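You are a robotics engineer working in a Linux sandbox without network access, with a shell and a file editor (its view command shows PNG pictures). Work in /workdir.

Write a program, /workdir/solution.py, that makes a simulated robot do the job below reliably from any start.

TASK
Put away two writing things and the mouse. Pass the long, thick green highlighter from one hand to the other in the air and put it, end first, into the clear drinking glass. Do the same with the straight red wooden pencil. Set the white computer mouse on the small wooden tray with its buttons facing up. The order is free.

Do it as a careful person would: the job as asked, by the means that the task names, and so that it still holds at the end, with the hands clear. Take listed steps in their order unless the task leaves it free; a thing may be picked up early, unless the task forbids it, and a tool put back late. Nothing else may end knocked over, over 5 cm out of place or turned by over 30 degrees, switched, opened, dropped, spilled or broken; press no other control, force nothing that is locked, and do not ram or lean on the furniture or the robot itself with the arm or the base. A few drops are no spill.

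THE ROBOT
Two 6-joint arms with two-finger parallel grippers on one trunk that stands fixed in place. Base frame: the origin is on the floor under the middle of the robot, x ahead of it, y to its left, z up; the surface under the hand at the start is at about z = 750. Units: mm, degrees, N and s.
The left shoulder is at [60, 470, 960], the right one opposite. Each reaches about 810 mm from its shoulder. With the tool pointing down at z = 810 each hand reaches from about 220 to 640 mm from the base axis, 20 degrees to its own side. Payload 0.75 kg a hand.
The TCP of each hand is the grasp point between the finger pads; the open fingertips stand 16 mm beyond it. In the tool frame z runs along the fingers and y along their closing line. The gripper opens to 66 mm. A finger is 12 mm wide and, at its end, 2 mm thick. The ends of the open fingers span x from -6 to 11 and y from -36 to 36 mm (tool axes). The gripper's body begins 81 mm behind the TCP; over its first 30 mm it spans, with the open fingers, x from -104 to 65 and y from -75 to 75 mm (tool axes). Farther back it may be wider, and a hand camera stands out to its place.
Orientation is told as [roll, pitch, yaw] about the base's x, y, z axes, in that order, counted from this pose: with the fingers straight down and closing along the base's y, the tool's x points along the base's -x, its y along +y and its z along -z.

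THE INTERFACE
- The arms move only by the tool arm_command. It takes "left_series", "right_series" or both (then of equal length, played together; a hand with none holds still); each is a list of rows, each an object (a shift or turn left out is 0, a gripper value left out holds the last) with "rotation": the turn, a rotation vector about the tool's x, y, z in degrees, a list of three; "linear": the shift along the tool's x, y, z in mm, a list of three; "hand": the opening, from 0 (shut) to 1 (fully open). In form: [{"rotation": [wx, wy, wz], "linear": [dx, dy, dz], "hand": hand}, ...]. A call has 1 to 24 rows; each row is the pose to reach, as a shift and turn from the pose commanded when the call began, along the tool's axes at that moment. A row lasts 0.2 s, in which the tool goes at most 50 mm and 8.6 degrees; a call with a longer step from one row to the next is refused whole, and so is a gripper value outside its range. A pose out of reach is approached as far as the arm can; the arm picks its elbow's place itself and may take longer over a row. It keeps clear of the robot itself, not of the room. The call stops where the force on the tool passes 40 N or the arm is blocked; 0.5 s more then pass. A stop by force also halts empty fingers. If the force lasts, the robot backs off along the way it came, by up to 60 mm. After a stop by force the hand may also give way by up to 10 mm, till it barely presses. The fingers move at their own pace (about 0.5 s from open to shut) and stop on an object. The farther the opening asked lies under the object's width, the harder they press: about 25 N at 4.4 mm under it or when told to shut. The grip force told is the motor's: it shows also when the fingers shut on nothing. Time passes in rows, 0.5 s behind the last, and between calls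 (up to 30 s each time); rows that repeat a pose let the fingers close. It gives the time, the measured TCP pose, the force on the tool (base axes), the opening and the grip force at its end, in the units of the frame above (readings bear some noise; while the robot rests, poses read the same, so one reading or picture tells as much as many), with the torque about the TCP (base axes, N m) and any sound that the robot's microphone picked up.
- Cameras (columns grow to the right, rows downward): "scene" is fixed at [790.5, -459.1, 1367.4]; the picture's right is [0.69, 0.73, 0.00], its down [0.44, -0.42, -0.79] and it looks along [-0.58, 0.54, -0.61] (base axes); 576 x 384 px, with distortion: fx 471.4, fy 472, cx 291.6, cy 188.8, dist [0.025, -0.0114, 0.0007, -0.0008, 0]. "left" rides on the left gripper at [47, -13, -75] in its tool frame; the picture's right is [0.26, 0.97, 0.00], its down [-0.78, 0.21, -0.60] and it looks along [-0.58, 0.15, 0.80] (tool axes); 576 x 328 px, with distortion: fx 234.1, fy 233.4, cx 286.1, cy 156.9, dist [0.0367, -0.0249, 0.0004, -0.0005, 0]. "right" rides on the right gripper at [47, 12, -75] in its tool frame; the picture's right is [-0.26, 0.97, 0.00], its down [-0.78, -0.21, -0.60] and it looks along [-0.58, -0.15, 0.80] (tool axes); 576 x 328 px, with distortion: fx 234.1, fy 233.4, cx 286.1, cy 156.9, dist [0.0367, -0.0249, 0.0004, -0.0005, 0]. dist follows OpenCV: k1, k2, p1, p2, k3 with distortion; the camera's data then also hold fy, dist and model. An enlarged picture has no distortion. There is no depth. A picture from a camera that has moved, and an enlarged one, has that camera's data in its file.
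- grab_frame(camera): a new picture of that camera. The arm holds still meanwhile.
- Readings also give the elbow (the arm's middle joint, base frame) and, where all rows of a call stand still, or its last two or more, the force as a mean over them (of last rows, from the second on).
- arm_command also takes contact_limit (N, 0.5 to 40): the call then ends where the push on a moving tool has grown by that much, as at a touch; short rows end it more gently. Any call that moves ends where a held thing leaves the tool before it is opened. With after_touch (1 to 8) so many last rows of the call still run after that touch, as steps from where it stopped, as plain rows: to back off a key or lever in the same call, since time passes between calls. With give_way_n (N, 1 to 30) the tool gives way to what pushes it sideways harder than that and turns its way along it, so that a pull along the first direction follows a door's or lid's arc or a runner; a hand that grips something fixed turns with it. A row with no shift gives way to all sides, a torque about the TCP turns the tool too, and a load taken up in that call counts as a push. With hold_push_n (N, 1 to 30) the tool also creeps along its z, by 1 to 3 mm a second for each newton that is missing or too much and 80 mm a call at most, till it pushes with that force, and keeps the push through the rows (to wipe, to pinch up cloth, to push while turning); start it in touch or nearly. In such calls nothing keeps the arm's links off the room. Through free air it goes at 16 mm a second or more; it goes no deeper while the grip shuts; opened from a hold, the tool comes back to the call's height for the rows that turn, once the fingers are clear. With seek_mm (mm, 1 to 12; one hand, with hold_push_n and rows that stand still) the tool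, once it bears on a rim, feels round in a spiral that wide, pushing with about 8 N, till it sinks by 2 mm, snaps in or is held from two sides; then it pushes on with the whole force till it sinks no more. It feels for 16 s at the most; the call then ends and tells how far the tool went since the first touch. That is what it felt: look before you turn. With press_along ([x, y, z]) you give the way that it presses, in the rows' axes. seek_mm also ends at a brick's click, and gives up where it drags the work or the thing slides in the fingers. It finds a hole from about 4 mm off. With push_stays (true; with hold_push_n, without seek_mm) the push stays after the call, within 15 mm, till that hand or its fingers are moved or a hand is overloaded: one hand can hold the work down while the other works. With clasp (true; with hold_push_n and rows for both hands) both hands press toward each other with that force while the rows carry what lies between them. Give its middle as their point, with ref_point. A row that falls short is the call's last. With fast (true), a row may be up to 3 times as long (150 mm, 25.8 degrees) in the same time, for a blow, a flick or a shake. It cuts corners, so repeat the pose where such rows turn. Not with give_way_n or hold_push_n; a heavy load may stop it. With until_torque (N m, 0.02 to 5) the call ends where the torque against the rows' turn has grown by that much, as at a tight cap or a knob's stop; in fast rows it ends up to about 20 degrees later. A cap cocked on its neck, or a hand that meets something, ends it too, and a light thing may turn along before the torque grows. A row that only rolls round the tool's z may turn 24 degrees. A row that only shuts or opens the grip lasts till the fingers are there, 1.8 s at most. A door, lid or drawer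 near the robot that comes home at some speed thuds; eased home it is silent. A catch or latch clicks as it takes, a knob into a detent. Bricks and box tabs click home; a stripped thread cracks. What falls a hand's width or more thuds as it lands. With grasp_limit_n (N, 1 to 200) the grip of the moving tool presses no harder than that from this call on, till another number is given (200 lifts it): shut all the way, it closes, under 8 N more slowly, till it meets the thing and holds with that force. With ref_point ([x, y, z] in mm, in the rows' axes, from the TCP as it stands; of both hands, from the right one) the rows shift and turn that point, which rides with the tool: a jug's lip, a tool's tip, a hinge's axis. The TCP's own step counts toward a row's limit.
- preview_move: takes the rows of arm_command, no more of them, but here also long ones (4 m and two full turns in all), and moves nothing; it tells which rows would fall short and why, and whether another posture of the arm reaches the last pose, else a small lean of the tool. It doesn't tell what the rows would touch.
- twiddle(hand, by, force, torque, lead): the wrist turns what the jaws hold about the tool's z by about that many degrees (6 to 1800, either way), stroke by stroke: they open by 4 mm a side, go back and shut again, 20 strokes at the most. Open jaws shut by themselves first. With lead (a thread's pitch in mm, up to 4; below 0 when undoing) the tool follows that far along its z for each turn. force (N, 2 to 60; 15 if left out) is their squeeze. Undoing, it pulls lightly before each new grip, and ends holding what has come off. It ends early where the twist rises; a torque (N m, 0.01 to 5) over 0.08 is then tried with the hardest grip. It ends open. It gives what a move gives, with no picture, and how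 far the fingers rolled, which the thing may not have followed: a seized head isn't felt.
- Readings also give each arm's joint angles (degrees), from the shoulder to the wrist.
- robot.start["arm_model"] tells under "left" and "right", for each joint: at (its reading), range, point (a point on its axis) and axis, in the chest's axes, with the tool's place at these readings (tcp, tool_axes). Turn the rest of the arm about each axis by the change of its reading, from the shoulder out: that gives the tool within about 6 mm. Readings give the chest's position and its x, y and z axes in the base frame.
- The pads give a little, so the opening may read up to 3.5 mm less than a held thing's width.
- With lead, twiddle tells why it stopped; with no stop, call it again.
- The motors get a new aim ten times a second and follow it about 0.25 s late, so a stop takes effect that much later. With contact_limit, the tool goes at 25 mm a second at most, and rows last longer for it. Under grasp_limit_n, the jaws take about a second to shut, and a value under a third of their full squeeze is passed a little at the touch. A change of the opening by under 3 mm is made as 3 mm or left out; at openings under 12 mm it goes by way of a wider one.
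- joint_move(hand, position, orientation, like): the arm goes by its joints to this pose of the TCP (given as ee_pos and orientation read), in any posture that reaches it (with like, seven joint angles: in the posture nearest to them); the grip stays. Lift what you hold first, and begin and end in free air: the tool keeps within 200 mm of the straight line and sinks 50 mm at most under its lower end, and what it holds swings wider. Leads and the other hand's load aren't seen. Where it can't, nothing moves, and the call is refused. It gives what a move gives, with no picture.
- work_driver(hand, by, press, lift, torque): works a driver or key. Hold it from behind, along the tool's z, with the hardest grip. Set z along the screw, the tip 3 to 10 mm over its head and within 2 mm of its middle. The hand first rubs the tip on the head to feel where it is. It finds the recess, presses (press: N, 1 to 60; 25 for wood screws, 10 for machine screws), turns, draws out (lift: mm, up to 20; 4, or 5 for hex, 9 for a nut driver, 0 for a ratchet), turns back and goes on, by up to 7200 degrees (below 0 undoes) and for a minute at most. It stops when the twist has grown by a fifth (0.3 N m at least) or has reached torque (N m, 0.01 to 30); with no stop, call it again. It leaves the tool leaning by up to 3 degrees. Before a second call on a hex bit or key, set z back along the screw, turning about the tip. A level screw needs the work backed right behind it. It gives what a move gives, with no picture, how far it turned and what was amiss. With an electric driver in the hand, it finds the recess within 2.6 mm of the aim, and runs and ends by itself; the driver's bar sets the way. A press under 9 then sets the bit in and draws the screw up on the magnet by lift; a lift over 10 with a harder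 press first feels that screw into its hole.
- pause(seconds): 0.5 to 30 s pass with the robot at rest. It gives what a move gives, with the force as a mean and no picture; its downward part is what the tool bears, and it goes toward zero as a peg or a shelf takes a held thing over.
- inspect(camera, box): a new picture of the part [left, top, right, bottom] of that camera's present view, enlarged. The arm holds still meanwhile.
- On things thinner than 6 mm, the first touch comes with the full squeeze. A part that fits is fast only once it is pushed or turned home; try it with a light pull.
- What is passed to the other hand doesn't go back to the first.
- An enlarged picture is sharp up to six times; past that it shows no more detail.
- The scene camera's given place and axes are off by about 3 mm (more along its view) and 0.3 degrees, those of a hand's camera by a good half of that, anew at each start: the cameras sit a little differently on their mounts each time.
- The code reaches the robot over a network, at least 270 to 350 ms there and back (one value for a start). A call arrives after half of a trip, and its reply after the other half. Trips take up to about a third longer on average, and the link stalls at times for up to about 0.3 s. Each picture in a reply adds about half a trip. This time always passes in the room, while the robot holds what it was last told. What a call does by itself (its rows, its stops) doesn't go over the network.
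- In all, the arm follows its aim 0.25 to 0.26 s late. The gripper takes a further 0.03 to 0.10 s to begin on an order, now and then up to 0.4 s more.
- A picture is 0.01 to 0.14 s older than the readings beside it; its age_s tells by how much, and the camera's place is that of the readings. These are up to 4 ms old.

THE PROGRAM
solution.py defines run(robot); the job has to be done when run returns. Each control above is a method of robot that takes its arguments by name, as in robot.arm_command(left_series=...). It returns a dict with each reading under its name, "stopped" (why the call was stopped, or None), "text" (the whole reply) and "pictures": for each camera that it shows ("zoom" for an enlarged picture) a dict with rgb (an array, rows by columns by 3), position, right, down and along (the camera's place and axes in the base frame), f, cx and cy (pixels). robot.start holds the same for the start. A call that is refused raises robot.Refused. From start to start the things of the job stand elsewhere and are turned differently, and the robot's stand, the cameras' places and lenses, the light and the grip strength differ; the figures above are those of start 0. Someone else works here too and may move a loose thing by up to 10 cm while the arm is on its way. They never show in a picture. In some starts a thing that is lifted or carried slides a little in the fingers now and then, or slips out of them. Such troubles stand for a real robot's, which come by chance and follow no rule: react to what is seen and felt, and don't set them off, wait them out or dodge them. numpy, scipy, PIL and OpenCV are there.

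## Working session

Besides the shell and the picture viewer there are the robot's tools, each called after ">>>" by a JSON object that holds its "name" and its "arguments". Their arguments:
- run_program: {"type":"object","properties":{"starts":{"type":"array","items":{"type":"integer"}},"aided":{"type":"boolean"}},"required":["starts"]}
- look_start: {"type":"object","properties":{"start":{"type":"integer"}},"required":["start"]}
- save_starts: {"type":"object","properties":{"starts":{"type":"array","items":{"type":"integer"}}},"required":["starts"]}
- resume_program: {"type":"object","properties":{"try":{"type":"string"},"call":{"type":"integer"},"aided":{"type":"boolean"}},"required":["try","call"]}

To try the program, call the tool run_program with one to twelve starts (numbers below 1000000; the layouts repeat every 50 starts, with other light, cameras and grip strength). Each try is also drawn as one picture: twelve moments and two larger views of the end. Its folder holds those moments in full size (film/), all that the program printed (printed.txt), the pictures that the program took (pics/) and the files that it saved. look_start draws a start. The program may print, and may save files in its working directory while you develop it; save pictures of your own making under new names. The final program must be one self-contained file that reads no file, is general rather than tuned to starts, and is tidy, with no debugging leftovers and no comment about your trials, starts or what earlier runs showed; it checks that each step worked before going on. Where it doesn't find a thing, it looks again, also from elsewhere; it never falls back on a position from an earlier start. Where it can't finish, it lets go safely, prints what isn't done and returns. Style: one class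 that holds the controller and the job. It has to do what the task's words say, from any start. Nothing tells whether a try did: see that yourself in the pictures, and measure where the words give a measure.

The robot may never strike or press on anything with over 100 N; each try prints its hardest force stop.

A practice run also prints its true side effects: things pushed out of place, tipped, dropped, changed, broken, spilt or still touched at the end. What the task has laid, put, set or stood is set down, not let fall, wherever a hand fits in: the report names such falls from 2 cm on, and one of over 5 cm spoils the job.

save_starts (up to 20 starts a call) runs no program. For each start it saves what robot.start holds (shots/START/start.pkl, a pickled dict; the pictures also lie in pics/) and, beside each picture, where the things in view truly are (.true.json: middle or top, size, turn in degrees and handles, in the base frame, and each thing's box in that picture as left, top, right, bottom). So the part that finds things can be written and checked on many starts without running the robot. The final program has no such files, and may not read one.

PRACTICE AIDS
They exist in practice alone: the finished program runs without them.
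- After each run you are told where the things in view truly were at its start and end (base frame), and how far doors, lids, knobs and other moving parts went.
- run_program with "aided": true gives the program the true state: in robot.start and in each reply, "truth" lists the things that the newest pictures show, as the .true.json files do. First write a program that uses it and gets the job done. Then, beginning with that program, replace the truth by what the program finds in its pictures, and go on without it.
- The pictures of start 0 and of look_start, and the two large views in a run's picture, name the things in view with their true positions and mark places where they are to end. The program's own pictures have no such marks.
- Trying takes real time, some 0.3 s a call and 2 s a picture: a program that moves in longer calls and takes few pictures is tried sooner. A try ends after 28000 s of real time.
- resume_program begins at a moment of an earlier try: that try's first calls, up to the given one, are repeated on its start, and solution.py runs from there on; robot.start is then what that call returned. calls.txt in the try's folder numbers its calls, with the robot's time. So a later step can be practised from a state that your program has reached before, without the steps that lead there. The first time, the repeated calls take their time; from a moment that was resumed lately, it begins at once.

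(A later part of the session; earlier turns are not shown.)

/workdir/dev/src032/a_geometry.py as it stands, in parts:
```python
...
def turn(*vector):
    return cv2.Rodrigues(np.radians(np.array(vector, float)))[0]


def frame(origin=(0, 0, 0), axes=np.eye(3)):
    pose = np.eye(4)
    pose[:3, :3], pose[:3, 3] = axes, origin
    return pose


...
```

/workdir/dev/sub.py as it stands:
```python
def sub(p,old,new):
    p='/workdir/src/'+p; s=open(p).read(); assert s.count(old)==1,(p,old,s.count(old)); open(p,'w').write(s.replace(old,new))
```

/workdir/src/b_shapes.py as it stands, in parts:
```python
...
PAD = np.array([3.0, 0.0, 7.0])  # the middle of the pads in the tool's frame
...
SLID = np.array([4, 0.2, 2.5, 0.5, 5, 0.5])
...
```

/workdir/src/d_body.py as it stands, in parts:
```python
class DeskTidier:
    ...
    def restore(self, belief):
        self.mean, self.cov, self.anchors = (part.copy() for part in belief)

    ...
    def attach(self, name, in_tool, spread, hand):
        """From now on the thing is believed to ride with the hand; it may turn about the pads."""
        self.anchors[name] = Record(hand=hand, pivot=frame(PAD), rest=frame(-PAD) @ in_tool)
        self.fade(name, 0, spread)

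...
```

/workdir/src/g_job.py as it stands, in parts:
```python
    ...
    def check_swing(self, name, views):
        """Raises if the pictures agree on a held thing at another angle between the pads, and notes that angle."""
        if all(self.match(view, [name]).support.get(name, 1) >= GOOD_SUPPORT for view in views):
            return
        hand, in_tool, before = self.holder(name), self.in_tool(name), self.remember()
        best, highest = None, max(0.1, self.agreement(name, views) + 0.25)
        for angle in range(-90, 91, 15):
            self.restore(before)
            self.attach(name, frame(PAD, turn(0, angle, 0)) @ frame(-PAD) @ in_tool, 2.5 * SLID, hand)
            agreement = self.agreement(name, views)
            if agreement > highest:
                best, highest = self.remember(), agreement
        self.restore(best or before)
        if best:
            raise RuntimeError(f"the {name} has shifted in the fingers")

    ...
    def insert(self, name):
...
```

```bash
cd /workdir; sed -n 262,272p runs/033_start413/dbg.txt | cut -c1-150; python3 - <<'EOF'
import glob,re,numpy as np
out=[]
for f in sorted(glob.glob('runs/02[89]*/dbg.txt')+glob.glob('runs/03[23]*/dbg.txt')):
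    s=[float(m) for m in re.findall(r'see (?:left|right).* penc ([\d.]+).*\n.*held penc',open(f).read())]
    out.append((round(float(np.median(s)),2),f[5:17]))
print(sorted(out)[:8],np.median([o[0] for o in out]))
EOF
```

```text
[239 461s] DONE find ['pencil'] cpu 3
[239 461s] DONE plan_grasp ['pencil'] cpu 0
[240 466s] travel left [332.3 246.3 811. ] miss [ 4.1 -3.2  2.1] [ 0.2 -0.9  0.1] q [ 39  17 119   2  43  31] w 65.5 F [-7.6, 6.3, 4.6] cpu 0.0
[241 466s]   see left sur 1 penc 0.93[ 0.2 -1.4  0.1]
[242 468s] grip left 22 -> 21.8 0.0
[244 472s] slide left [331.8 245.1 788. ] miss [ 0.4 -0.2  0.3] [ 0.2  0.1 -0.2] q [ 39  20 120   3  39  31] w 21.8 F [-3.8, 1.1, -0.2] cpu 0.0
[245 472s]   see left sur 0 penc 0.92[ 0.6 -0.2  0.1]
[246 474s] slide left [331.2 245.  771. ] miss [-0.3 -0.6 -0.2] [-0.1 -0.2 -0.3] q [ 39  23 121   2  36  32] w 21.8 F [2.9, -0.7, 5.8] cpu 0.0
[247 474s]   see left sur 0 penc 0.69[ 0.  -0.2 -0. ]
[248 476s] slide left [331.2 244.9 763.5] miss [ 0.  -0.7  2.8] [ 0.  -0.3  0.4] q [ 39  24 121   2  35  31] w 21.8 F [-0.9, 3.0, 13.6] cpu 0.0
[250 480s] grip left 0 -> 5.9 33.5
[(0.78, '033_start413'), (0.79, '028_start210'), (0.84, '029_start210'), (0.92, '029_start306'), (0.94, '032_start379'), (0.94, '033_start401'), (0.96, '028_start228'), (0.97, '028_start177')] 1.0
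```

```bash
cd /workdir; python3 - <<'EOF'
import sys; sys.path.insert(0,'dev')
from sub import sub
sub('g_job.py','''        """Raises if the pictures agree on a held thing at another angle between the pads, and notes that angle."""''',
'''        """Raises if the pictures agree on a held thing at another angle or the other way round, and notes that."""''')
sub('g_job.py','''        for angle in range(-90, 91, 15):
            self.restore(before)
            self.attach(name, frame(PAD, turn(0, angle, 0)) @ frame(-PAD) @ in_tool, 2.5 * SLID, hand)
''','''        swung = [frame(PAD, turn(0, angle, 0)) @ frame(-PAD) @ in_tool for angle in range(-90, 91, 15)]
        for guess in (*swung, in_tool @ frame(axes=turn(0, 0, 180))):
            self.restore(before)
            self.attach(name, guess, 2.5 * SLID, hand)
''')
sub('g_job.py','has shifted in the fingers','lies otherwise in the fingers than was thought')
EOF
./build.sh; grep -n "shifted" dev/s.py; sed -n 476,490p runs/033_start427/dbg.txt | cut -c1-10 >/dev/null; grep -n -B14 "glass is not where" runs/033_start427/dbg.txt | head -24 | cut -c1-190
```

```text
253-[245 469s]   see scene sur 0 
254-[245 469s]   see right sur 0 penc 1.00[-0.1  0.   0.1]
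255-[245 469s]      held penc [44.   0.1 49.8] ang 43.8 
256-[247 477s] slide right [ 560.8 -141.5  918.4] miss [-0.   0.  -1.4] [-0.1  0.3  0.3] q [ 16  48  64  69  71 -94] w 5.6 F [-1.9, 0.8, -7.7] cpu 0.0
257-[250 477s]   see left sur 1 glas 0.56 REJ high 0.92[-0.  -0.  -0.1] penc 0.91[ 1.3 -0.4 -1.3] tray 1.00[-0.  0.  0.]
258-[250 477s]      held penc [43.2  0.4 51.1] ang 44.9 
259-[250 477s]   see scene sur 0 
260-[250 477s]   see right sur 2 glas 0.61 REJ high 1.00[-0.6  0.4 -0.4] penc 1.00[ 0.3 -0.1 -0.9]
261-[250 477s]      held penc [43.5  0.3 50.1] ang 44.7 
262-[254 480s]   see left sur 1 glas 0.53 REJ high 0.92[ 0.1  0.1 -0.1] penc 0.91[ 0.1 -0.  -0.2] tray 1.00[ 0.1  0.1 -0. ]
263-[254 480s]      held penc [43.5  0.3 50.2] ang 44.7 
264-[254 480s]   see scene sur 0 
265-[254 480s]   see right sur 1 penc 1.00[ 0.2  0.  -0.4]
266-[254 480s]      held penc [43.7  0.4 49.8] ang 44.7 
267:[255 483s]   !! verify [] the glass is not where it was expected
268:[255 483s]   !! insert ['pencil'] the glass is not where it was expected
```

>>> {"name": "run_program", "arguments": {"starts": [413,210,404,407,411,415,419,425]}}

```text
start 413: the program ran to its end; ended at 575 s after 310 calls; force stops 0; side effects: none; picture: runs/034_start413/film.png
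truly, at the start (base frame, mm): highlighter middle [472.0, 371.0, 758.0], turned 120.0 degrees; drinking glass middle [483.0, -3.0, 796.0], turned 147.0 degrees; pencil middle [340.0, 243.0, 754.0], turned 170.0 degrees; computer mouse middle [343.0, 113.0, 761.0], turned -127.0 degrees; wooden tray middle [339.0, -128.0, 756.0], turned 43.0 degrees; menu mouse button middle [361.0, 83.0, 761.0], slid to -0.0 (shut 0.0, open 1.0); scroll wheel middle [365.0, 96.0, 763.0], turned to -0.0 degrees (shut 0.0, open 360.0); main mouse button middle [377.0, 104.0, 761.0], slid to -0.0 (shut 0.0, open 1.0); recorder forward key middle [605.0, 353.0, 806.0], slid to -0.0 (shut 0.0, open 3.0); recorder rewind key middle [605.0, 380.0, 806.0], slid to -0.0 (shut 0.0, open 3.0); recorder stop key middle [605.0, 326.0, 806.0], slid to -0.0 (shut 0.0, open 3.0); recorder play key middle [605.0, 407.0, 806.0], slid to -0.0 (shut 0.0, open 3.0); sponge middle [590.0, -200.0, 766.0]; recorder record key middle [605.0, 434.0, 806.0], slid to -0.0 (shut 0.0, open 3.0); patch lead plug middle [531.0, 307.0, 755.0], turned -11.0 degrees; patch lead middle [543.0, 429.0, 753.0]
truly, at the end (base frame, mm): highlighter middle [468.0, -1.0, 819.0], turned -2.0 degrees; drinking glass middle [483.0, -3.0, 796.0], turned 147.0 degrees; pencil middle [507.0, -4.0, 831.0], turned -160.0 degrees; computer mouse middle [339.0, -130.0, 768.0], turned 132.0 degrees; wooden tray middle [339.0, -129.0, 756.0], turned 42.0 degrees; patch lead middle [543.0, 429.0, 753.0]; recorder record key middle [605.0, 434.0, 806.0], slid to -0.0 (shut 0.0, open 3.0); recorder play key middle [605.0, 407.0, 806.0], slid to -0.0 (shut 0.0, open 3.0); recorder rewind key middle [605.0, 380.0, 806.0], slid to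 -0.0 (shut 0.0, open 3.0); recorder forward key middle [605.0, 353.0, 806.0], slid to -0.0 (shut 0.0, open 3.0); patch lead plug middle [531.0, 307.0, 755.0], turned -11.0 degrees; recorder stop key middle [605.0, 326.0, 806.0], slid to -0.0 (shut 0.0, open 3.0); main mouse button middle [323.0, -162.0, 769.0], slid to -0.0 (shut 0.0, open 1.0)
truly, parts that move: menu mouse button slides from 0 (shut) to 1 (open) mm: -0 at the start, -0 to -0 on the way, -0 at the end; scroll wheel turns from 0 (shut) to 360 (open) degrees: -0 at the start, -0 to -0 on the way, -0 at the end; main mouse button slides from 0 (shut) to 1 (open) mm: -0 at the start, -0 to -0 on the way, -0 at the end; recorder forward key slides from 0 (shut) to 3 (open) mm: -0 at the start, -0 to -0 on the way, -0 at the end; recorder rewind key slides from 0 (shut) to 3 (open) mm: -0 at the start, -0 to -0 on the way, -0 at the end; recorder stop key slides from 0 (shut) to 3 (open) mm: -0 at the start, -0 to -0 on the way, -0 at the end; recorder play key slides from 0 (shut) to 3 (open) mm: -0 at the start, -0 to -0 on the way, -0 at the end; recorder record key slides from 0 (shut) to 3 (open) mm: -0 at the start, -0 to -0 on the way, -0 at the end
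the highlighter is not where it was expected
the pencil lies otherwise in the fingers than was thought
All three things are put away.

start 210: the program ran to its end; ended at 454 s after 225 calls; force stops 0; side effects: none; picture: runs/034_start210/film.png
truly, at the start (base frame, mm): highlighter middle [520.0, 218.0, 758.0], turned 113.0 degrees; drinking glass middle [569.0, -147.0, 796.0], turned 179.0 degrees; pencil middle [355.0, 113.0, 754.0], turned -149.0 degrees; computer mouse middle [441.0, -30.0, 761.0], turned -72.0 degrees; wooden tray middle [456.0, -230.0, 756.0], turned -79.0 degrees; main mouse button middle [468.0, -7.0, 761.0], slid to -0.0 (shut 0.0, open 1.0); menu mouse button middle [476.0, -33.0, 761.0], slid to -0.0 (shut 0.0, open 1.0); patch lead plug middle [581.0, 207.0, 755.0], turned -11.0 degrees; cassette middle [615.0, 100.0, 756.0], turned -87.0 degrees; recorder stop key middle [655.0, 226.0, 806.0], slid to -0.0 (shut 0.0, open 3.0); recorder forward key middle [655.0, 253.0, 806.0], slid to -0.0 (shut 0.0, open 3.0); recorder rewind key middle [655.0, 280.0, 806.0], slid to -0.0 (shut 0.0, open 3.0); recorder play key middle [655.0, 307.0, 806.0], slid to -0.0 (shut 0.0, open 3.0); patch lead middle [593.0, 329.0, 753.0]; sponge middle [640.0, -300.0, 766.0]
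truly, at the end (base frame, mm): highlighter middle [555.0, -140.0, 819.0], turned -31.0 degrees; drinking glass middle [569.0, -147.0, 796.0], turned 179.0 degrees; pencil middle [582.0, -167.0, 832.0], turned 100.0 degrees; computer mouse middle [455.0, -229.0, 768.0], turned 11.0 degrees; wooden tray middle [457.0, -229.0, 756.0], turned -80.0 degrees; main mouse button middle [435.0, -199.0, 769.0], slid to -0.0 (shut 0.0, open 1.0); scroll wheel middle [449.0, -201.0, 771.0], turned to -0.0 degrees (shut 0.0, open 360.0); menu mouse button middle [462.0, -194.0, 770.0], slid to -0.0 (shut 0.0, open 1.0)
truly, parts that move: main mouse button slides from 0 (shut) to 1 (open) mm: -0 at the start, -0 to -0 on the way, -0 at the end; menu mouse button slides from 0 (shut) to 1 (open) mm: -0 at the start, -0 to -0 on the way, -0 at the end; recorder stop key slides from 0 (shut) to 3 (open) mm: -0 at the start, -0 to -0 on the way, -0 at the end; recorder forward key slides from 0 (shut) to 3 (open) mm: -0 at the start, -0 to -0 on the way, -0 at the end; recorder rewind key slides from 0 (shut) to 3 (open) mm: -0 at the start, -0 to -0 on the way, -0 at the end; recorder play key slides from 0 (shut) to 3 (open) mm: -0 at the start, -0 to -0 on the way, -0 at the end; scroll wheel turns from 0 (shut) to 360 (open) degrees: -0 at the start, -0 to -0 on the way, -0 at the end; recorder record key slides from 0 (shut) to 3 (open) mm: -0 at the start, -0 to -0 on the way, -0 at the end
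the pencil lies otherwise in the fingers than was thought
All three things are put away.

start 404: the program ran to its end; ended at 435 s after 228 calls; force stops 0; side effects: none; picture: runs/034_start404/film.png
truly, at the start (base frame, mm): highlighter middle [468.0, 123.0, 758.0], turned 59.0 degrees; drinking glass middle [512.0, -99.0, 796.0], turned 110.0 degrees; pencil middle [408.0, 163.0, 754.0], turned -90.0 degrees; computer mouse middle [299.0, 16.0, 761.0], turned 68.0 degrees; wooden tray middle [329.0, -159.0, 756.0], turned -42.0 degrees; menu mouse button middle [274.0, 40.0, 761.0], slid to -0.0 (shut 0.0, open 1.0); main mouse button middle [264.0, 16.0, 761.0], slid to -0.0 (shut 0.0, open 1.0); patch lead plug middle [531.0, 257.0, 755.0], turned -11.0 degrees; sponge middle [590.0, -250.0, 766.0]; cassette middle [565.0, 150.0, 756.0], turned -87.0 degrees; recorder stop key middle [605.0, 276.0, 806.0], slid to -0.0 (shut 0.0, open 3.0); recorder forward key middle [605.0, 303.0, 806.0], slid to -0.0 (shut 0.0, open 3.0); recorder rewind key middle [605.0, 330.0, 806.0], slid to -0.0 (shut 0.0, open 3.0); recorder play key middle [605.0, 357.0, 806.0], slid to -0.0 (shut 0.0, open 3.0)
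truly, at the end (base frame, mm): highlighter middle [500.0, -89.0, 819.0], turned 148.0 degrees; drinking glass middle [512.0, -99.0, 796.0], turned 110.0 degrees; pencil middle [534.0, -110.0, 832.0], turned -8.0 degrees; computer mouse middle [330.0, -158.0, 768.0], turned 48.0 degrees; wooden tray middle [329.0, -159.0, 756.0], turned -43.0 degrees; main mouse button middle [296.0, -146.0, 770.0], slid to -0.0 (shut 0.0, open 1.0); scroll wheel middle [309.0, -139.0, 771.0], turned to -0.0 degrees (shut 0.0, open 360.0)
truly, parts that move: menu mouse button slides from 0 (shut) to 1 (open) mm: -0 at the start, -0 to -0 on the way, -0 at the end; main mouse button slides from 0 (shut) to 1 (open) mm: -0 at the start, -0 to -0 on the way, -0 at the end; recorder stop key slides from 0 (shut) to 3 (open) mm: -0 at the start, -0 to -0 on the way, -0 at the end; recorder forward key slides from 0 (shut) to 3 (open) mm: -0 at the start, -0 to -0 on the way, -0 at the end; recorder rewind key slides from 0 (shut) to 3 (open) mm: -0 at the start, -0 to -0 on the way, -0 at the end; recorder play key slides from 0 (shut) to 3 (open) mm: -0 at the start, -0 to -0 on the way, -0 at the end; recorder record key slides from 0 (shut) to 3 (open) mm: -0 at the start, -0 to -0 on the way, -0 at the end; scroll wheel turns from 0 (shut) to 360 (open) degrees: -0 at the start, -0 to -0 on the way, -0 at the end
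All three things are put away.

start 407: the program ran to its end; ended at 457 s after 237 calls; force stops 0; side effects: none; picture: runs/034_start407/film.png
truly, at the start (base frame, mm): highlighter middle [491.0, 195.0, 758.0], turned 151.0 degrees; drinking glass middle [552.0, 0.0, 796.0], turned -20.0 degrees; pencil middle [391.0, 166.0, 754.0], turned 91.0 degrees; computer mouse middle [418.0, -76.0, 761.0], turned 91.0 degrees; wooden tray middle [411.0, -230.0, 756.0], turned -52.0 degrees; main mouse button middle [386.0, -90.0, 761.0], slid to -0.0 (shut 0.0, open 1.0); scroll wheel middle [390.0, -77.0, 763.0], turned to -0.0 degrees (shut 0.0, open 360.0); menu mouse button middle [385.0, -64.0, 761.0], slid to -0.0 (shut 0.0, open 1.0); sponge middle [640.0, -250.0, 766.0]
truly, at the end (base frame, mm): highlighter middle [537.0, -3.0, 819.0], turned 8.0 degrees; drinking glass middle [552.0, 0.0, 796.0], turned -20.0 degrees; pencil middle [529.0, 8.0, 832.0], turned 6.0 degrees; computer mouse middle [410.0, -231.0, 768.0], turned 39.0 degrees; wooden tray middle [410.0, -229.0, 756.0], turned -52.0 degrees; main mouse button middle [379.0, -213.0, 769.0], slid to -0.0 (shut 0.0, open 1.0); menu mouse button middle [400.0, -197.0, 769.0], slid to -0.0 (shut 0.0, open 1.0); patch lead plug middle [597.0, 498.0, 755.0], turned -171.0 degrees; patch lead middle [593.0, 379.0, 753.0]
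truly, parts that move: main mouse button slides from 0 (shut) to 1 (open) mm: -0 at the start, -0 to -0 on the way, -0 at the end; scroll wheel turns from 0 (shut) to 360 (open) degrees: -0 at the start, -0 to -0 on the way, -0 at the end; menu mouse button slides from 0 (shut) to 1 (open) mm: -0 at the start, -0 to -0 on the way, -0 at the end; recorder stop key slides from 0 (shut) to 3 (open) mm: -0 at the start, -0 to -0 on the way, -0 at the end; recorder forward key slides from 0 (shut) to 3 (open) mm: -0 at the start, -0 to -0 on the way, -0 at the end; recorder rewind key slides from 0 (shut) to 3 (open) mm: -0 at the start, -0 to -0 on the way, -0 at the end; recorder play key slides from 0 (shut) to 3 (open) mm: -0 at the start, -0 to -0 on the way, -0 at the end; recorder record key slides from 0 (shut) to 3 (open) mm: -0 at the start, -0 to -0 on the way, -0 at the end
All three things are put away.

start 411: the program ran to its end; ended at 446 s after 221 calls; force stops 0; side effects: none; picture: runs/034_start411/film.png
truly, at the start (base frame, mm): highlighter middle [443.0, 318.0, 758.0], turned -131.0 degrees; drinking glass middle [486.0, -229.0, 796.0], turned -177.0 degrees; pencil middle [291.0, 179.0, 754.0], turned 101.0 degrees; computer mouse middle [371.0, 1.0, 761.0], turned -20.0 degrees; wooden tray middle [324.0, -243.0, 756.0], turned -37.0 degrees; main mouse button middle [370.0, 36.0, 761.0], slid to -0.0 (shut 0.0, open 1.0); scroll wheel middle [381.0, 27.0, 763.0], turned to -0.0 degrees (shut 0.0, open 360.0); menu mouse button middle [395.0, 27.0, 761.0], slid to -0.0 (shut 0.0, open 1.0); cassette middle [565.0, 150.0, 756.0], turned -87.0 degrees; patch lead plug middle [531.0, 257.0, 755.0], turned -11.0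 degrees; recorder stop key middle [605.0, 276.0, 806.0], slid to -0.0 (shut 0.0, open 3.0); sponge middle [590.0, -250.0, 766.0]; recorder forward key middle [605.0, 303.0, 806.0], slid to -0.0 (shut 0.0, open 3.0); recorder rewind key middle [605.0, 330.0, 806.0], slid to -0.0 (shut 0.0, open 3.0); recorder play key middle [605.0, 357.0, 806.0], slid to -0.0 (shut 0.0, open 3.0); patch lead middle [543.0, 379.0, 753.0]
truly, at the end (base frame, mm): highlighter middle [500.0, -234.0, 819.0], turned -25.0 degrees; drinking glass middle [486.0, -229.0, 796.0], turned -177.0 degrees; pencil middle [462.0, -225.0, 831.0], turned -32.0 degrees; computer mouse middle [324.0, -243.0, 768.0], turned -127.0 degrees; wooden tray middle [324.0, -244.0, 756.0], turned -37.0 degrees; menu mouse button middle [342.0, -274.0, 769.0], slid to -0.0 (shut 0.0, open 1.0); scroll wheel middle [347.0, -260.0, 772.0], turned to -0.0 degrees (shut 0.0, open 360.0); main mouse button middle [358.0, -252.0, 769.0], slid to -0.0 (shut 0.0, open 1.0); patch lead plug middle [547.0, 498.0, 755.0], turned -171.0 degrees; patch lead middle [543.0, 379.0, 753.0]; recorder record key middle [605.0, 384.0, 806.0], slid to -0.0 (shut 0.0, open 3.0); recorder play key middle [605.0, 357.0, 806.0], slid to -0.0 (shut 0.0, open 3.0); recorder rewind key middle [605.0, 330.0, 806.0], slid to -0.0 (shut 0.0, open 3.0); recorder forward key middle [605.0, 303.0, 806.0], slid to -0.0 (shut 0.0, open 3.0)
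truly, parts that move: main mouse button slides from 0 (shut) to 1 (open) mm: -0 at the start, -0 to -0 on the way, -0 at the end; scroll wheel turns from 0 (shut) to 360 (open) degrees: -0 at the start, -0 to -0 on the way, -0 at the end; menu mouse button slides from 0 (shut) to 1 (open) mm: -0 at the start, -0 to -0 on the way, -0 at the end; recorder stop key slides from 0 (shut) to 3 (open) mm: -0 at the start, -0 to -0 on the way, -0 at the end; recorder forward key slides from 0 (shut) to 3 (open) mm: -0 at the start, -0 to -0 on the way, -0 at the end; recorder rewind key slides from 0 (shut) to 3 (open) mm: -0 at the start, -0 to -0 on the way, -0 at the end; recorder play key slides from 0 (shut) to 3 (open) mm: -0 at the start, -0 to -0 on the way, -0 at the end; recorder record key slides from 0 (shut) to 3 (open) mm: -0 at the start, -0 to -0 on the way, -0 at the end
All three things are put away.

start 415: the program ran to its end; ended at 425 s after 222 calls; force stops 0; side effects: none; picture: runs/034_start415/film.png
truly, at the start (base frame, mm): highlighter middle [453.0, 250.0, 758.0], turned -4.0 degrees; drinking glass middle [493.0, -58.0, 796.0], turned -58.0 degrees; pencil middle [320.0, 114.0, 754.0], turned -115.0 degrees; computer mouse middle [310.0, -48.0, 761.0], turned 115.0 degrees; wooden tray middle [400.0, -291.0, 756.0], turned -74.0 degrees; main mouse button middle [286.0, -74.0, 761.0], slid to -0.0 (shut 0.0, open 1.0); menu mouse button middle [275.0, -50.0, 761.0], slid to -0.0 (shut 0.0, open 1.0); patch lead plug middle [531.0, 207.0, 755.0], turned -11.0 degrees; cassette middle [565.0, 100.0, 756.0], turned -87.0 degrees; recorder stop key middle [605.0, 226.0, 806.0], slid to -0.0 (shut 0.0, open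 3.0); recorder forward key middle [605.0, 253.0, 806.0], slid to -0.0 (shut 0.0, open 3.0); recorder rewind key middle [605.0, 280.0, 806.0], slid to -0.0 (shut 0.0, open 3.0); recorder play key middle [605.0, 307.0, 806.0], slid to -0.0 (shut 0.0, open 3.0); sponge middle [590.0, -300.0, 766.0]; patch lead middle [543.0, 329.0, 753.0]; recorder record key middle [605.0, 334.0, 806.0], slid to -0.0 (shut 0.0, open 3.0)
truly, at the end (base frame, mm): highlighter middle [499.0, -64.0, 816.0], turned -62.0 degrees; drinking glass middle [493.0, -58.0, 796.0], turned -58.0 degrees; pencil middle [476.0, -40.0, 833.0], turned 111.0 degrees; computer mouse middle [401.0, -292.0, 769.0], turned -165.0 degrees; wooden tray middle [400.0, -292.0, 756.0], turned -74.0 degrees; menu mouse button middle [397.0, -327.0, 770.0], slid to -0.0 (shut 0.0, open 1.0); main mouse button middle [423.0, -320.0, 768.0], slid to -0.0 (shut 0.0, open 1.0); usb stick middle [571.0, 533.0, 754.0], turned -70.0 degrees; patch lead middle [543.0, 329.0, 753.0]; recorder record key middle [605.0, 334.0, 806.0], slid to -0.0 (shut 0.0, open 3.0); recorder play key middle [605.0, 307.0, 806.0], slid to -0.0 (shut 0.0, open 3.0)
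truly, parts that move: main mouse button slides from 0 (shut) to 1 (open) mm: -0 at the start, -0 to -0 on the way, -0 at the end; menu mouse button slides from 0 (shut) to 1 (open) mm: -0 at the start, -0 to -0 on the way, -0 at the end; recorder stop key slides from 0 (shut) to 3 (open) mm: -0 at the start, -0 to -0 on the way, -0 at the end; recorder forward key slides from 0 (shut) to 3 (open) mm: -0 at the start, -0 to -0 on the way, -0 at the end; recorder rewind key slides from 0 (shut) to 3 (open) mm: -0 at the start, -0 to -0 on the way, -0 at the end; recorder play key slides from 0 (shut) to 3 (open) mm: -0 at the start, -0 to -0 on the way, -0 at the end; recorder record key slides from 0 (shut) to 3 (open) mm: -0 at the start, -0 to -0 on the way, -0 at the end; recorder lid turns from 0 (shut) to 95 (open) degrees: -0 at the start, -0 to -0 on the way, -0 at the end
All three things are put away.

start 419: the program ran to its end; ended at 726 s after 375 calls; force stops 0; side effects: none; picture: runs/034_start419/film.png
truly, at the start (base frame, mm): highlighter middle [466.0, 146.0, 758.0], turned -50.0 degrees; drinking glass middle [531.0, -215.0, 796.0], turned -107.0 degrees; pencil middle [382.0, 214.0, 754.0], turned -96.0 degrees; computer mouse middle [397.0, -5.0, 761.0], turned -143.0 degrees; wooden tray middle [381.0, -269.0, 756.0], turned 148.0 degrees; menu mouse button middle [406.0, -39.0, 761.0], slid to -0.0 (shut 0.0, open 1.0); scroll wheel middle [414.0, -27.0, 763.0], turned to -0.0 degrees (shut 0.0, open 360.0); main mouse button middle [427.0, -23.0, 761.0], slid to -0.0 (shut 0.0, open 1.0); sponge middle [640.0, -300.0, 766.0]
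truly, at the end (base frame, mm): highlighter middle [540.0, -226.0, 819.0], turned -58.0 degrees; drinking glass middle [531.0, -215.0, 796.0], turned -107.0 degrees; pencil middle [517.0, -195.0, 832.0], turned 105.0 degrees; computer mouse middle [381.0, -269.0, 768.0], turned -122.0 degrees; wooden tray middle [381.0, -269.0, 756.0], turned 148.0 degrees; menu mouse button middle [402.0, -298.0, 770.0], slid to -0.0 (shut 0.0, open 1.0); scroll wheel middle [405.0, -284.0, 772.0], turned to -0.0 degrees (shut 0.0, open 360.0); main mouse button middle [416.0, -275.0, 769.0], slid to -0.0 (shut 0.0, open 1.0); patch lead plug middle [597.0, 448.0, 755.0], turned -171.0 degrees
truly, parts that move: menu mouse button slides from 0 (shut) to 1 (open) mm: -0 at the start, -0 to -0 on the way, -0 at the end; scroll wheel turns from 0 (shut) to 360 (open) degrees: -0 at the start, -0 to -0 on the way, -0 at the end; main mouse button slides from 0 (shut) to 1 (open) mm: -0 at the start, -0 to -0 on the way, -0 at the end; recorder stop key slides from 0 (shut) to 3 (open) mm: -0 at the start, -0 to -0 on the way, -0 at the end; recorder forward key slides from 0 (shut) to 3 (open) mm: -0 at the start, -0 to -0 on the way, -0 at the end; recorder rewind key slides from 0 (shut) to 3 (open) mm: -0 at the start, -0 to -0 on the way, -0 at the end; recorder play key slides from 0 (shut) to 3 (open) mm: -0 at the start, -0 to -0 on the way, -0 at the end; recorder record key slides from 0 (shut) to 3 (open) mm: -0 at the start, -0 to -0 on the way, -0 at the end
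the mouse has left the right hand
the mouse has left the right hand
the mouse has left the right hand
the mouse has left the right hand
the highlighter has left the left hand
the pencil lies otherwise in the fingers than was thought
All three things are put away.

start 425: the program ran to its end; ended at 619 s after 356 calls; force stops 0; side effects: none; picture: runs/034_start425/film.png
truly, at the start (base frame, mm): highlighter middle [444.0, 106.0, 758.0], turned -165.0 degrees; drinking glass middle [486.0, -135.0, 796.0], turned -51.0 degrees; pencil middle [344.0, 218.0, 754.0], turned -150.0 degrees; computer mouse middle [409.0, 0.0, 761.0], turned 45.0 degrees; wooden tray middle [335.0, -312.0, 756.0], turned 139.0 degrees; menu mouse button middle [395.0, 32.0, 761.0], slid to -0.0 (shut 0.0, open 1.0); scroll wheel middle [389.0, 20.0, 763.0], turned to -0.0 degrees (shut 0.0, open 360.0); main mouse button middle [376.0, 14.0, 761.0], slid to -0.0 (shut 0.0, open 1.0); patch lead plug middle [531.0, 207.0, 755.0], turned -11.0 degrees; cassette middle [565.0, 100.0, 756.0], turned -87.0 degrees; recorder stop key middle [605.0, 226.0, 806.0], slid to -0.0 (shut 0.0, open 3.0); recorder forward key middle [605.0, 253.0, 806.0], slid to -0.0 (shut 0.0, open 3.0); recorder rewind key middle [605.0, 280.0, 806.0], slid to -0.0 (shut 0.0, open 3.0); recorder play key middle [605.0, 307.0, 806.0], slid to -0.0 (shut 0.0, open 3.0); patch lead middle [543.0, 329.0, 753.0]; recorder record key middle [605.0, 334.0, 806.0], slid to -0.0 (shut 0.0, open 3.0)
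truly, at the end (base frame, mm): highlighter middle [495.0, -137.0, 816.0], turned -31.0 degrees; drinking glass middle [486.0, -135.0, 796.0], turned -51.0 degrees; pencil middle [463.0, -126.0, 832.0], turned 139.0 degrees; computer mouse middle [336.0, -310.0, 768.0], turned 50.0 degrees; wooden tray middle [335.0, -310.0, 756.0], turned 139.0 degrees; main mouse button middle [302.0, -299.0, 769.0], slid to -0.0 (shut 0.0, open 1.0); scroll wheel middle [314.0, -292.0, 771.0], turned to -0.0 degrees (shut 0.0, open 360.0); menu mouse button middle [319.0, -278.0, 769.0], slid to -0.0 (shut 0.0, open 1.0); patch lead plug middle [547.0, 448.0, 755.0], turned -171.0 degrees; usb stick middle [571.0, 533.0, 754.0], turned -70.0 degrees; recorder record key middle [605.0, 334.0, 806.0], slid to -0.0 (shut 0.0, open 3.0); patch lead middle [543.0, 329.0, 753.0]; recorder play key middle [605.0, 307.0, 806.0], slid to -0.0 (shut 0.0, open 3.0); recorder rewind key middle [605.0, 280.0, 806.0], slid to -0.0 (shut 0.0, open 3.0)
truly, parts that move: menu mouse button slides from 0 (shut) to 1 (open) mm: -0 at the start, -0 to -0 on the way, -0 at the end; scroll wheel turns from 0 (shut) to 360 (open) degrees: -0 at the start, -0 to -0 on the way, -0 at the end; main mouse button slides from 0 (shut) to 1 (open) mm: -0 at the start, -0 to -0 on the way, -0 at the end; recorder stop key slides from 0 (shut) to 3 (open) mm: -0 at the start, -0 to -0 on the way, -0 at the end; recorder forward key slides from 0 (shut) to 3 (open) mm: -0 at the start, -0 to -0 on the way, -0 at the end; recorder rewind key slides from 0 (shut) to 3 (open) mm: -0 at the start, -0 to -0 on the way, -0 at the end; recorder play key slides from 0 (shut) to 3 (open) mm: -0 at the start, -0 to -0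 on the way, -0 at the end; recorder record key slides from 0 (shut) to 3 (open) mm: -0 at the start, -0 to -0 on the way, -0 at the end
All three things are put away.
```

```bash
cd /workdir; python3 dev/s.py 034 2>&1 | cut -c1-170 | head -60; grep -E "attach mouse|held mous|STOP|grip right 0" runs/034_start419/dbg.txt | cut -c1-130; grep -E "DONE" runs/034_start425/dbg.txt | cut -c1-70 | tr '\n' ';'
```

```text
== 034_start210
[93 187s] slide left [514.6 239.6 763.5] miss [-0.5 -1.7  4.2] [-0.1 -0.1  0.4] q [ 27  46  76   0  59 -41] w 30.5 F [8.2, -4.4, 15.2] cpu 0.0
[165 326s]   !! verify [] the pencil lies otherwise in the fingers than was thought
[171 338s] slid penc [12.2  0.2 -4.2] 3 deg
== 034_start404
[104 202s] slid high [ 0.4 -0.3  1.1] -4 deg
== 034_start407
== 034_start411
[200 402s] slid penc [-4.2 -0.2  0.7] 2 deg
== 034_start413
[107 218s] DONE set_aside ['mouse'] cpu 0
[149 293s]   !! verify [] the highlighter is not where it was expected
[155 301s]   adopt highlighter scene True  [426.  304.  758.5] sup 0.99 (array([427. , 304.2, 758.5]), [-0.53, 0.85, -0.0])
[254 468s]   !! verify [] the pencil lies otherwise in the fingers than was thought
[263 485s] slid penc [11.4 -0.1 -1.2] 1 deg
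== 034_start415
[136 259s] slid high [-0.6  0.1  3.6] 3 deg
== 034_start419
[62 130s] STOP stopped in row 8 (right hand): the held thing left the tool; the commanded pose is now the measured one
[62 130s]   !! send ['right'] the mouse has left the right hand
[64 134s] slide right [399.4  -4.8 864. ] miss [ 2.6  2.7 12.5] [-1.6  0.6  0. ] q [ 54  52  42   0  83 112] w 11.9 F [-0.7, -1.2, -9.8] cpu 0.0
[88 180s] STOP stopped in row 8 (right hand): the held thing left the tool; the commanded pose is now the measured one
[88 180s]   !! send ['right'] the mouse has left the right hand
[90 185s] slide right [400.6  -1.5 865.1] miss [ 1.5  1.7 14.3] [-1.1  0.3  0.1] q [ 55  52  40   0  84 108] w 11.9 F [-0.1, -1.0, -8.8] cpu 0.0
[112 228s] STOP stopped in row 8 (right hand): the held thing left the tool; the commanded pose is now the measured one
[112 228s]   !! send ['right'] the mouse has left the right hand
[114 233s] slide right [406.5  -8.5 861.7] miss [ 3.6  1.7 16.2] [ 1.7 -0.3  0. ] q [ 50  50  45  10  81 -83] w 11.9 F [-2.4, -1.9, -9.0] cpu 0.0
[138 281s] STOP stopped in row 10 (right hand): the held thing left the tool; the commanded pose is now the measured one
[138 281s]   !! send ['right'] the mouse has left the right hand
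[140 286s] slide right [ 391.3 -105.6  855.5] miss [ 4.8  1.2 12.8] [1.6 0.1 0.2] q [ 48  33  79   0  66 -88] w 11.9 F [-0.1, 0.9, -8.2] cpu 0.0
[147 295s]   adopt mouse scene True  [402. -52. 750.] sup 0.95 (array([404. , -49.5, 750. ]), [0.62, -0.79, -0.0])
[199 392s] STOP stopped in row 8 (left hand): the held thing left the tool; the commanded pose is now the measured one
[199 392s]   !! send ['left'] the highlighter has left the left hand
[201 397s] slide left [456.  160.  859.2] miss [ 3.6 -3.1 12.3] [-0.2 -1.6  0. ] q [ 37  35  75   3  70 -11] w 11.9 F [0.4, -0.4, -8.8] cpu 0.0
[336 645s]   !! verify [] the pencil lies otherwise in the fingers than was thought
[354 683s] slid penc [ 4.8  0.1 -2.2] 176 deg
== 034_start425
[226 358s] slide left [464.5 111.2 763.6] miss [ 1.5 -2.   8.8] [-0.2  0.3 -0.5] q [  43   52   65   -1   63 -127] w 31.6 F [-22.4, 20.2, 15.8] cpu 0.0
[292 486s] slide left [362.5 229.1 763.4] miss [ 1.6 -1.   8.2] [-0.2  0.2 -0.3] q [  39   29  111   -1   39 -115] w 19.3 F [-20.1, 17.8, 24.8] cpu 0.0
[302 503s] slid penc [-0.4  0.9 -5.8] 6 deg
[306 514s] slid penc [2.4 0.4 6.3] -3 deg
[61 127s] grip right 0 -> 57.0 27.3
[61 127s]   attach mouse right [-0.3  0.  16.7] [-1.0, 0.0, 0.0]
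[62 130s] STOP stopped in row 8 (right hand): the held thing left the tool; the commanded pose is now the measured one
[87 177s] grip right 0 -> 57.0 28.3
[87 177s]   attach mouse right [-1.8  0.  16.7] [-1.0, 0.0, -0.0]
[88 180s] STOP stopped in row 8 (right hand): the held thing left the tool; the commanded pose is now the measured one
[111 226s] grip right 0 -> 57.0 28.3
[111 226s]   attach mouse right [ 6.6  0.  16.1] [0.99, 0.0, -0.17]
[112 228s] STOP stopped in row 8 (right hand): the held thing left the tool; the commanded pose is now the measured one
[134 274s] grip right 0 -> 57.0 28.4
[134 274s]   attach mouse right [ 6.3 -0.  16. ] [1.0, 0.0, -0.0]
[136 276s]      held mous [ 6.6  0.1 14.6] ang 0.2 
[138 281s] STOP stopped in row 10 (right hand): the held thing left the tool; the commanded pose is now the measured one
[163 328s] grip right 0 -> 57.0 28.3
[163 328s]   attach mouse right [ 5.2  0.  16. ] [0.98, 0.0, -0.18]
[165 330s]      held mous [ 4.7 -0.  14.9] ang -9.1 
[169 336s]      held mous [ 4.7 -0.2 14.2] ang -8.4 
[169 336s]      held mous [ 4.6 -0.3 14.3] ang -8.4 
[173 341s]      held mous [ 5.   0.2 14.5] ang -9.5 
[173 341s]      held mous [ 5.   0.1 14.6] ang -9.5 
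[199 392s] STOP stopped in row 8 (left hand): the held thing left the tool; the commanded pose is now the measured one
[244 470s] grip right 0 -> 15.7 28.5
[313 598s] grip right 0 -> 5.9 27.8
[72 124s] DONE find ['highlighter'] cpu 3;[91 153s] DONE find ['pencil'] cpu 3;[116 184s] DONE find ['mouse'] cpu 5;[117 184s] DONE find ['tray'] cpu 0;[135 209s] DONE find ['glass'] cpu 2;[136 209s] DONE find ['tray'] cpu 0;[162 239s] DONE find ['mouse'] cpu 5;[162 239s] DONE plan_grasp ['mouse'] cpu 0;[182 280s] DONE pick ['mouse', 'right'] cpu 1;[194 304s] DONE check_home ['mouse', 'right'] cpu 0;[194 304s] DONE put_mouse [] cpu 8;[195 304s] DONE find ['glass'] cpu 0;[212 329s] DONE find ['highlighter'] cpu 3;[212 329s] DONE plan_grasp ['highlighter'] cpu 0;[231 364s] DONE pick ['highlighter', 'left'] cpu 1;[231 364s] DONE plan_meeting ['highlighter'] cpu 1;[257 419s] DONE hand_over ['highlighter'] cpu 3;[279 458s] DONE check_home ['highlighter', 'left'] cpu 1;[279 458s] DONE insert ['highlighter'] cpu 4;[280 458s] DONE find ['glass'] cpu 0;[281 458s] DONE find ['pencil'] cpu 0;[281 458s] DONE plan_grasp ['pencil'] cpu 0;[297 492s] DONE pick ['pencil', 'left'] cpu 1;[297 492s] DONE plan_meeting ['pencil'] cpu 1;[327 553s] DONE hand_over ['pencil'] cpu 3;[353 614s] DONE check_home ['pencil', 'left'] cpu 3;[353 614s] DONE insert ['pencil'] cpu 6;[354 614s] DONE check_home ['highlighter', 'scene'] cpu 2;[355 614s] DONE check_home ['mouse', 'scene'] cpu 0;[356 614s] DONE check_home ['pencil', 'scene'] cpu 1;
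```

```bash
cd /workdir; sed -n 1,75p runs/034_start425/dbg.txt | grep -v "False" | cut -c1-250
```

```text
[20 4s]   adopt tray scene True  [ 334. -312.  750.] sup 1.00 (array([ 334.8, -311.6,  750. ]), [-0.76, 0.65, 0.0])
[26 27s] travel left [ 245.5  -21.  1004.3] miss [-1.6  0.3 -1. ] [0.4 0.2 0.3] q [69 28 62  1 81 -2] w 65.9 F [-7.4, 20.8, -6.9] cpu 0.1
[27 27s]   see left sur 9 left 0.84 tray 1.00[ -7.6 -14.    9.9]
[28 33s] travel left [224.9 -80.4 946.1] miss [-0.5 -1.4 -0.6] [-0.2 -0.1 -0. ] q [ 82  42  53 -23  76 -47] w 65.9 F [-2.5, 22.5, -1.4] cpu 0.0
[29 33s]   see left sur 2 left 0.76 tray 1.00[ 0.  -0.4  6.8]
[30 38s] travel left [318.6 -63.8 934.2] miss [-0.2 -0.4  1.3] [-0.1 -0.   0.2] q [ 61  39  61  10  61 -71] w 65.9 F [13.7, -25.3, 1.3] cpu 0.0
[31 38s]   see left sur 5 left 0.68 tray 0.81[-3.1 -1.9 -3.9]
[33 45s] travel left [261.7 -45.7 922.7] miss [ 0.7 -0.6 -1.4] [-0.2  0.1 -0.1] q [67 50 40  5 93 12] w 65.9 F [-11.7, 28.3, -4.9] cpu 0.0
[34 45s]   see left sur 1 left 0.69 tray 0.97[-0.6  1.   1.5]
[35 50s] travel left [ 216.4 -129.2  926.9] miss [-0.1  0.1  1.7] [ 0.3 -0.2  0. ] q [ 79  43  55 -11  60  69] w 65.9 F [5.5, -27.0, -0.1] cpu 0.0
[36 50s]   see left sur 5 left 0.91 tray 1.00[-2.1  1.5 -0.9]
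[37 54s] travel left [283.9 -92.5 929.4] miss [ 0.5  0.1 -1.2] [-0.2  0.   0.1] q [62 47 47 19 74 60] w 65.9 F [-7.3, 11.4, -0.1] cpu 0.0
[38 54s]   see left sur 1 left 0.91 tray 1.00[-0.4  0.7  0.8]
[40 62s] travel left [ 300.3  470.  1080.1] miss [-0.8  0.9  1.9] [-0.1 -0.3  0.3] q [  0 -21 108  -1  93  -5] w 65.9 F [-9.6, -1.2, -10.3] cpu 0.1
[41 66s] travel right [ 299.9 -350.2 1020.2] miss [-0.2 -1.3 -0.4] [ 0.2 -0.1 -0.2] q [ 27 -15 114   0  84  -3] w 65.9 F [-0.4, -1.4, 6.1] cpu 0.0
[42 66s]   see right sur 2 righ 1.00 tray 1.00[  5.5 -17.8   4.7]
[43 70s] travel right [ 315.8 -304.7  954. ] miss [-0.3  0.5  0.3] [ 0.3 -0.  -0.2] q [ 44  -4 118 -20  71 -37] w 65.9 F [0.6, -0.9, 7.1] cpu 0.0
[44 70s]   see right sur 2 righ 0.86 tray 1.00[-3.  -3.8 -2.5]
[45 76s] travel right [ 291.8 -417.4  934.1] miss [-0.4 -0.1 -1.4] [-0.3 -0.   0.1] q [  0 -27 144  19  52 -93] w 65.9 F [12.4, 1.9, 0.3] cpu 0.0
[46 76s]   see right sur 1 righ 0.84 tray 1.00[-0.1 -0.2  0.4]
[48 84s] travel right [ 355.4 -327.   924.1] miss [1.9 0.6 2.1] [ 0.1 -0.5 -0. ] q [ 25  11 105   1  81  15] w 65.9 F [-12.8, -6.0, -1.6] cpu 0.1
[49 84s]   see right sur 0 righ 1.00 tray 1.00[ 0.6 -0.1 -0.9]
[51 92s] travel right [ 213.8 -325.1  926.6] miss [-0.8 -0.7 -1.3] [ 0.2  0.1 -0. ] q [ 60 -35 151 -25  49 106] w 65.9 F [7.7, 9.3, 1.2] cpu 0.1
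[52 92s]   see right sur 1 righ 0.89 tray 1.00[-0.3 -0.3  1.2]
[54 98s] travel right [ 283.7 -372.7  929.1] miss [-0.1 -0.3 -0.5] [-0.1 -0.2 -0.1] q [  7 -21 141  25  56  41] w 65.9 F [-0.2, 1.7, 5.6] cpu 0.0
[55 98s]   see right sur 1 righ 0.76 tray 1.00[ 0.9 -0.6  0.7]
[56 104s] travel right [ 300.1 -470.  1080.1] miss [-0.6 -1.8  2.5] [ 0.2 -0.4  0.1] q [  1 -22 108  -3  95   3] w 65.9 F [-9.3, 0.4, -8.2] cpu 0.0
[69 118s] travel left [367.9  60.1 996.2] miss [-1.  -0.8 -0.8] [ 0.1 -0.1  0.1] q [54 32 58 -1 88 -6] w 65.9 F [-13.8, 18.5, -7.4] cpu 0.1
[70 118s]   adopt highlighter left True  [448.  106.  758.5] sup 1.00 (array([447.1, 105.6, 758.5]), [-0.96, -0.26, -0.0])
[71 124s] travel left [356.  131.  951.9] miss [0.4 0.5 0.3] [-0.1 -0.1  0.2] q [ 54  15  94 -13  61  45] w 65.9 F [11.3, -16.4, 1.2] cpu 0.0
[72 124s]   see left sur 2 high 1.00[ 0.6  2.7 -0.3]
[72 124s] DONE find ['highlighter'] cpu 3
[78 132s] travel left [ 300.3  470.  1080.1] miss [0.1 0.6 1.6] [ 0.1 -0.2  0.3] q [  0 -21 108  -1  93  -5] w 65.9 F [0.1, -1.1, -10.1] cpu 0.0
[86 143s] travel left [367.9  60.1 996.2] miss [-1.3 -1.  -1. ] [0.3 0.1 0.1] q [54 32 58 -1 88 -6] w 65.9 F [-15.0, 20.1, -8.2] cpu 0.0
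[87 143s]   adopt pencil left True  [550. 278. 754.] sup 0.81 (array([549.9, 273.6, 754. ]), [-0.23, -0.97, -0.0])
[88 148s] travel left [ 305.7  264.6 1000.2] miss [ 0.5 -1.7 -0.1] [ 0.4 -0.4  0.1] q [ 41  -6 110  -1  74  -7] w 65.9 F [9.7, -10.7, 0.5] cpu 0.0
[89 148s]   adopt pencil left True  [344. 218. 754.] sup 1.00 (array([346. , 218.9, 754. ]), [-0.86, -0.51, 0.0])
[90 153s] travel left [254.1 241.2 947.4] miss [-0.3 -0.1 -0.4] [ 0.1 -0.   0. ] q [ 58 -11 127 -14  56  53] w 65.9 F [8.5, -11.8, 2.8] cpu 0.0
```

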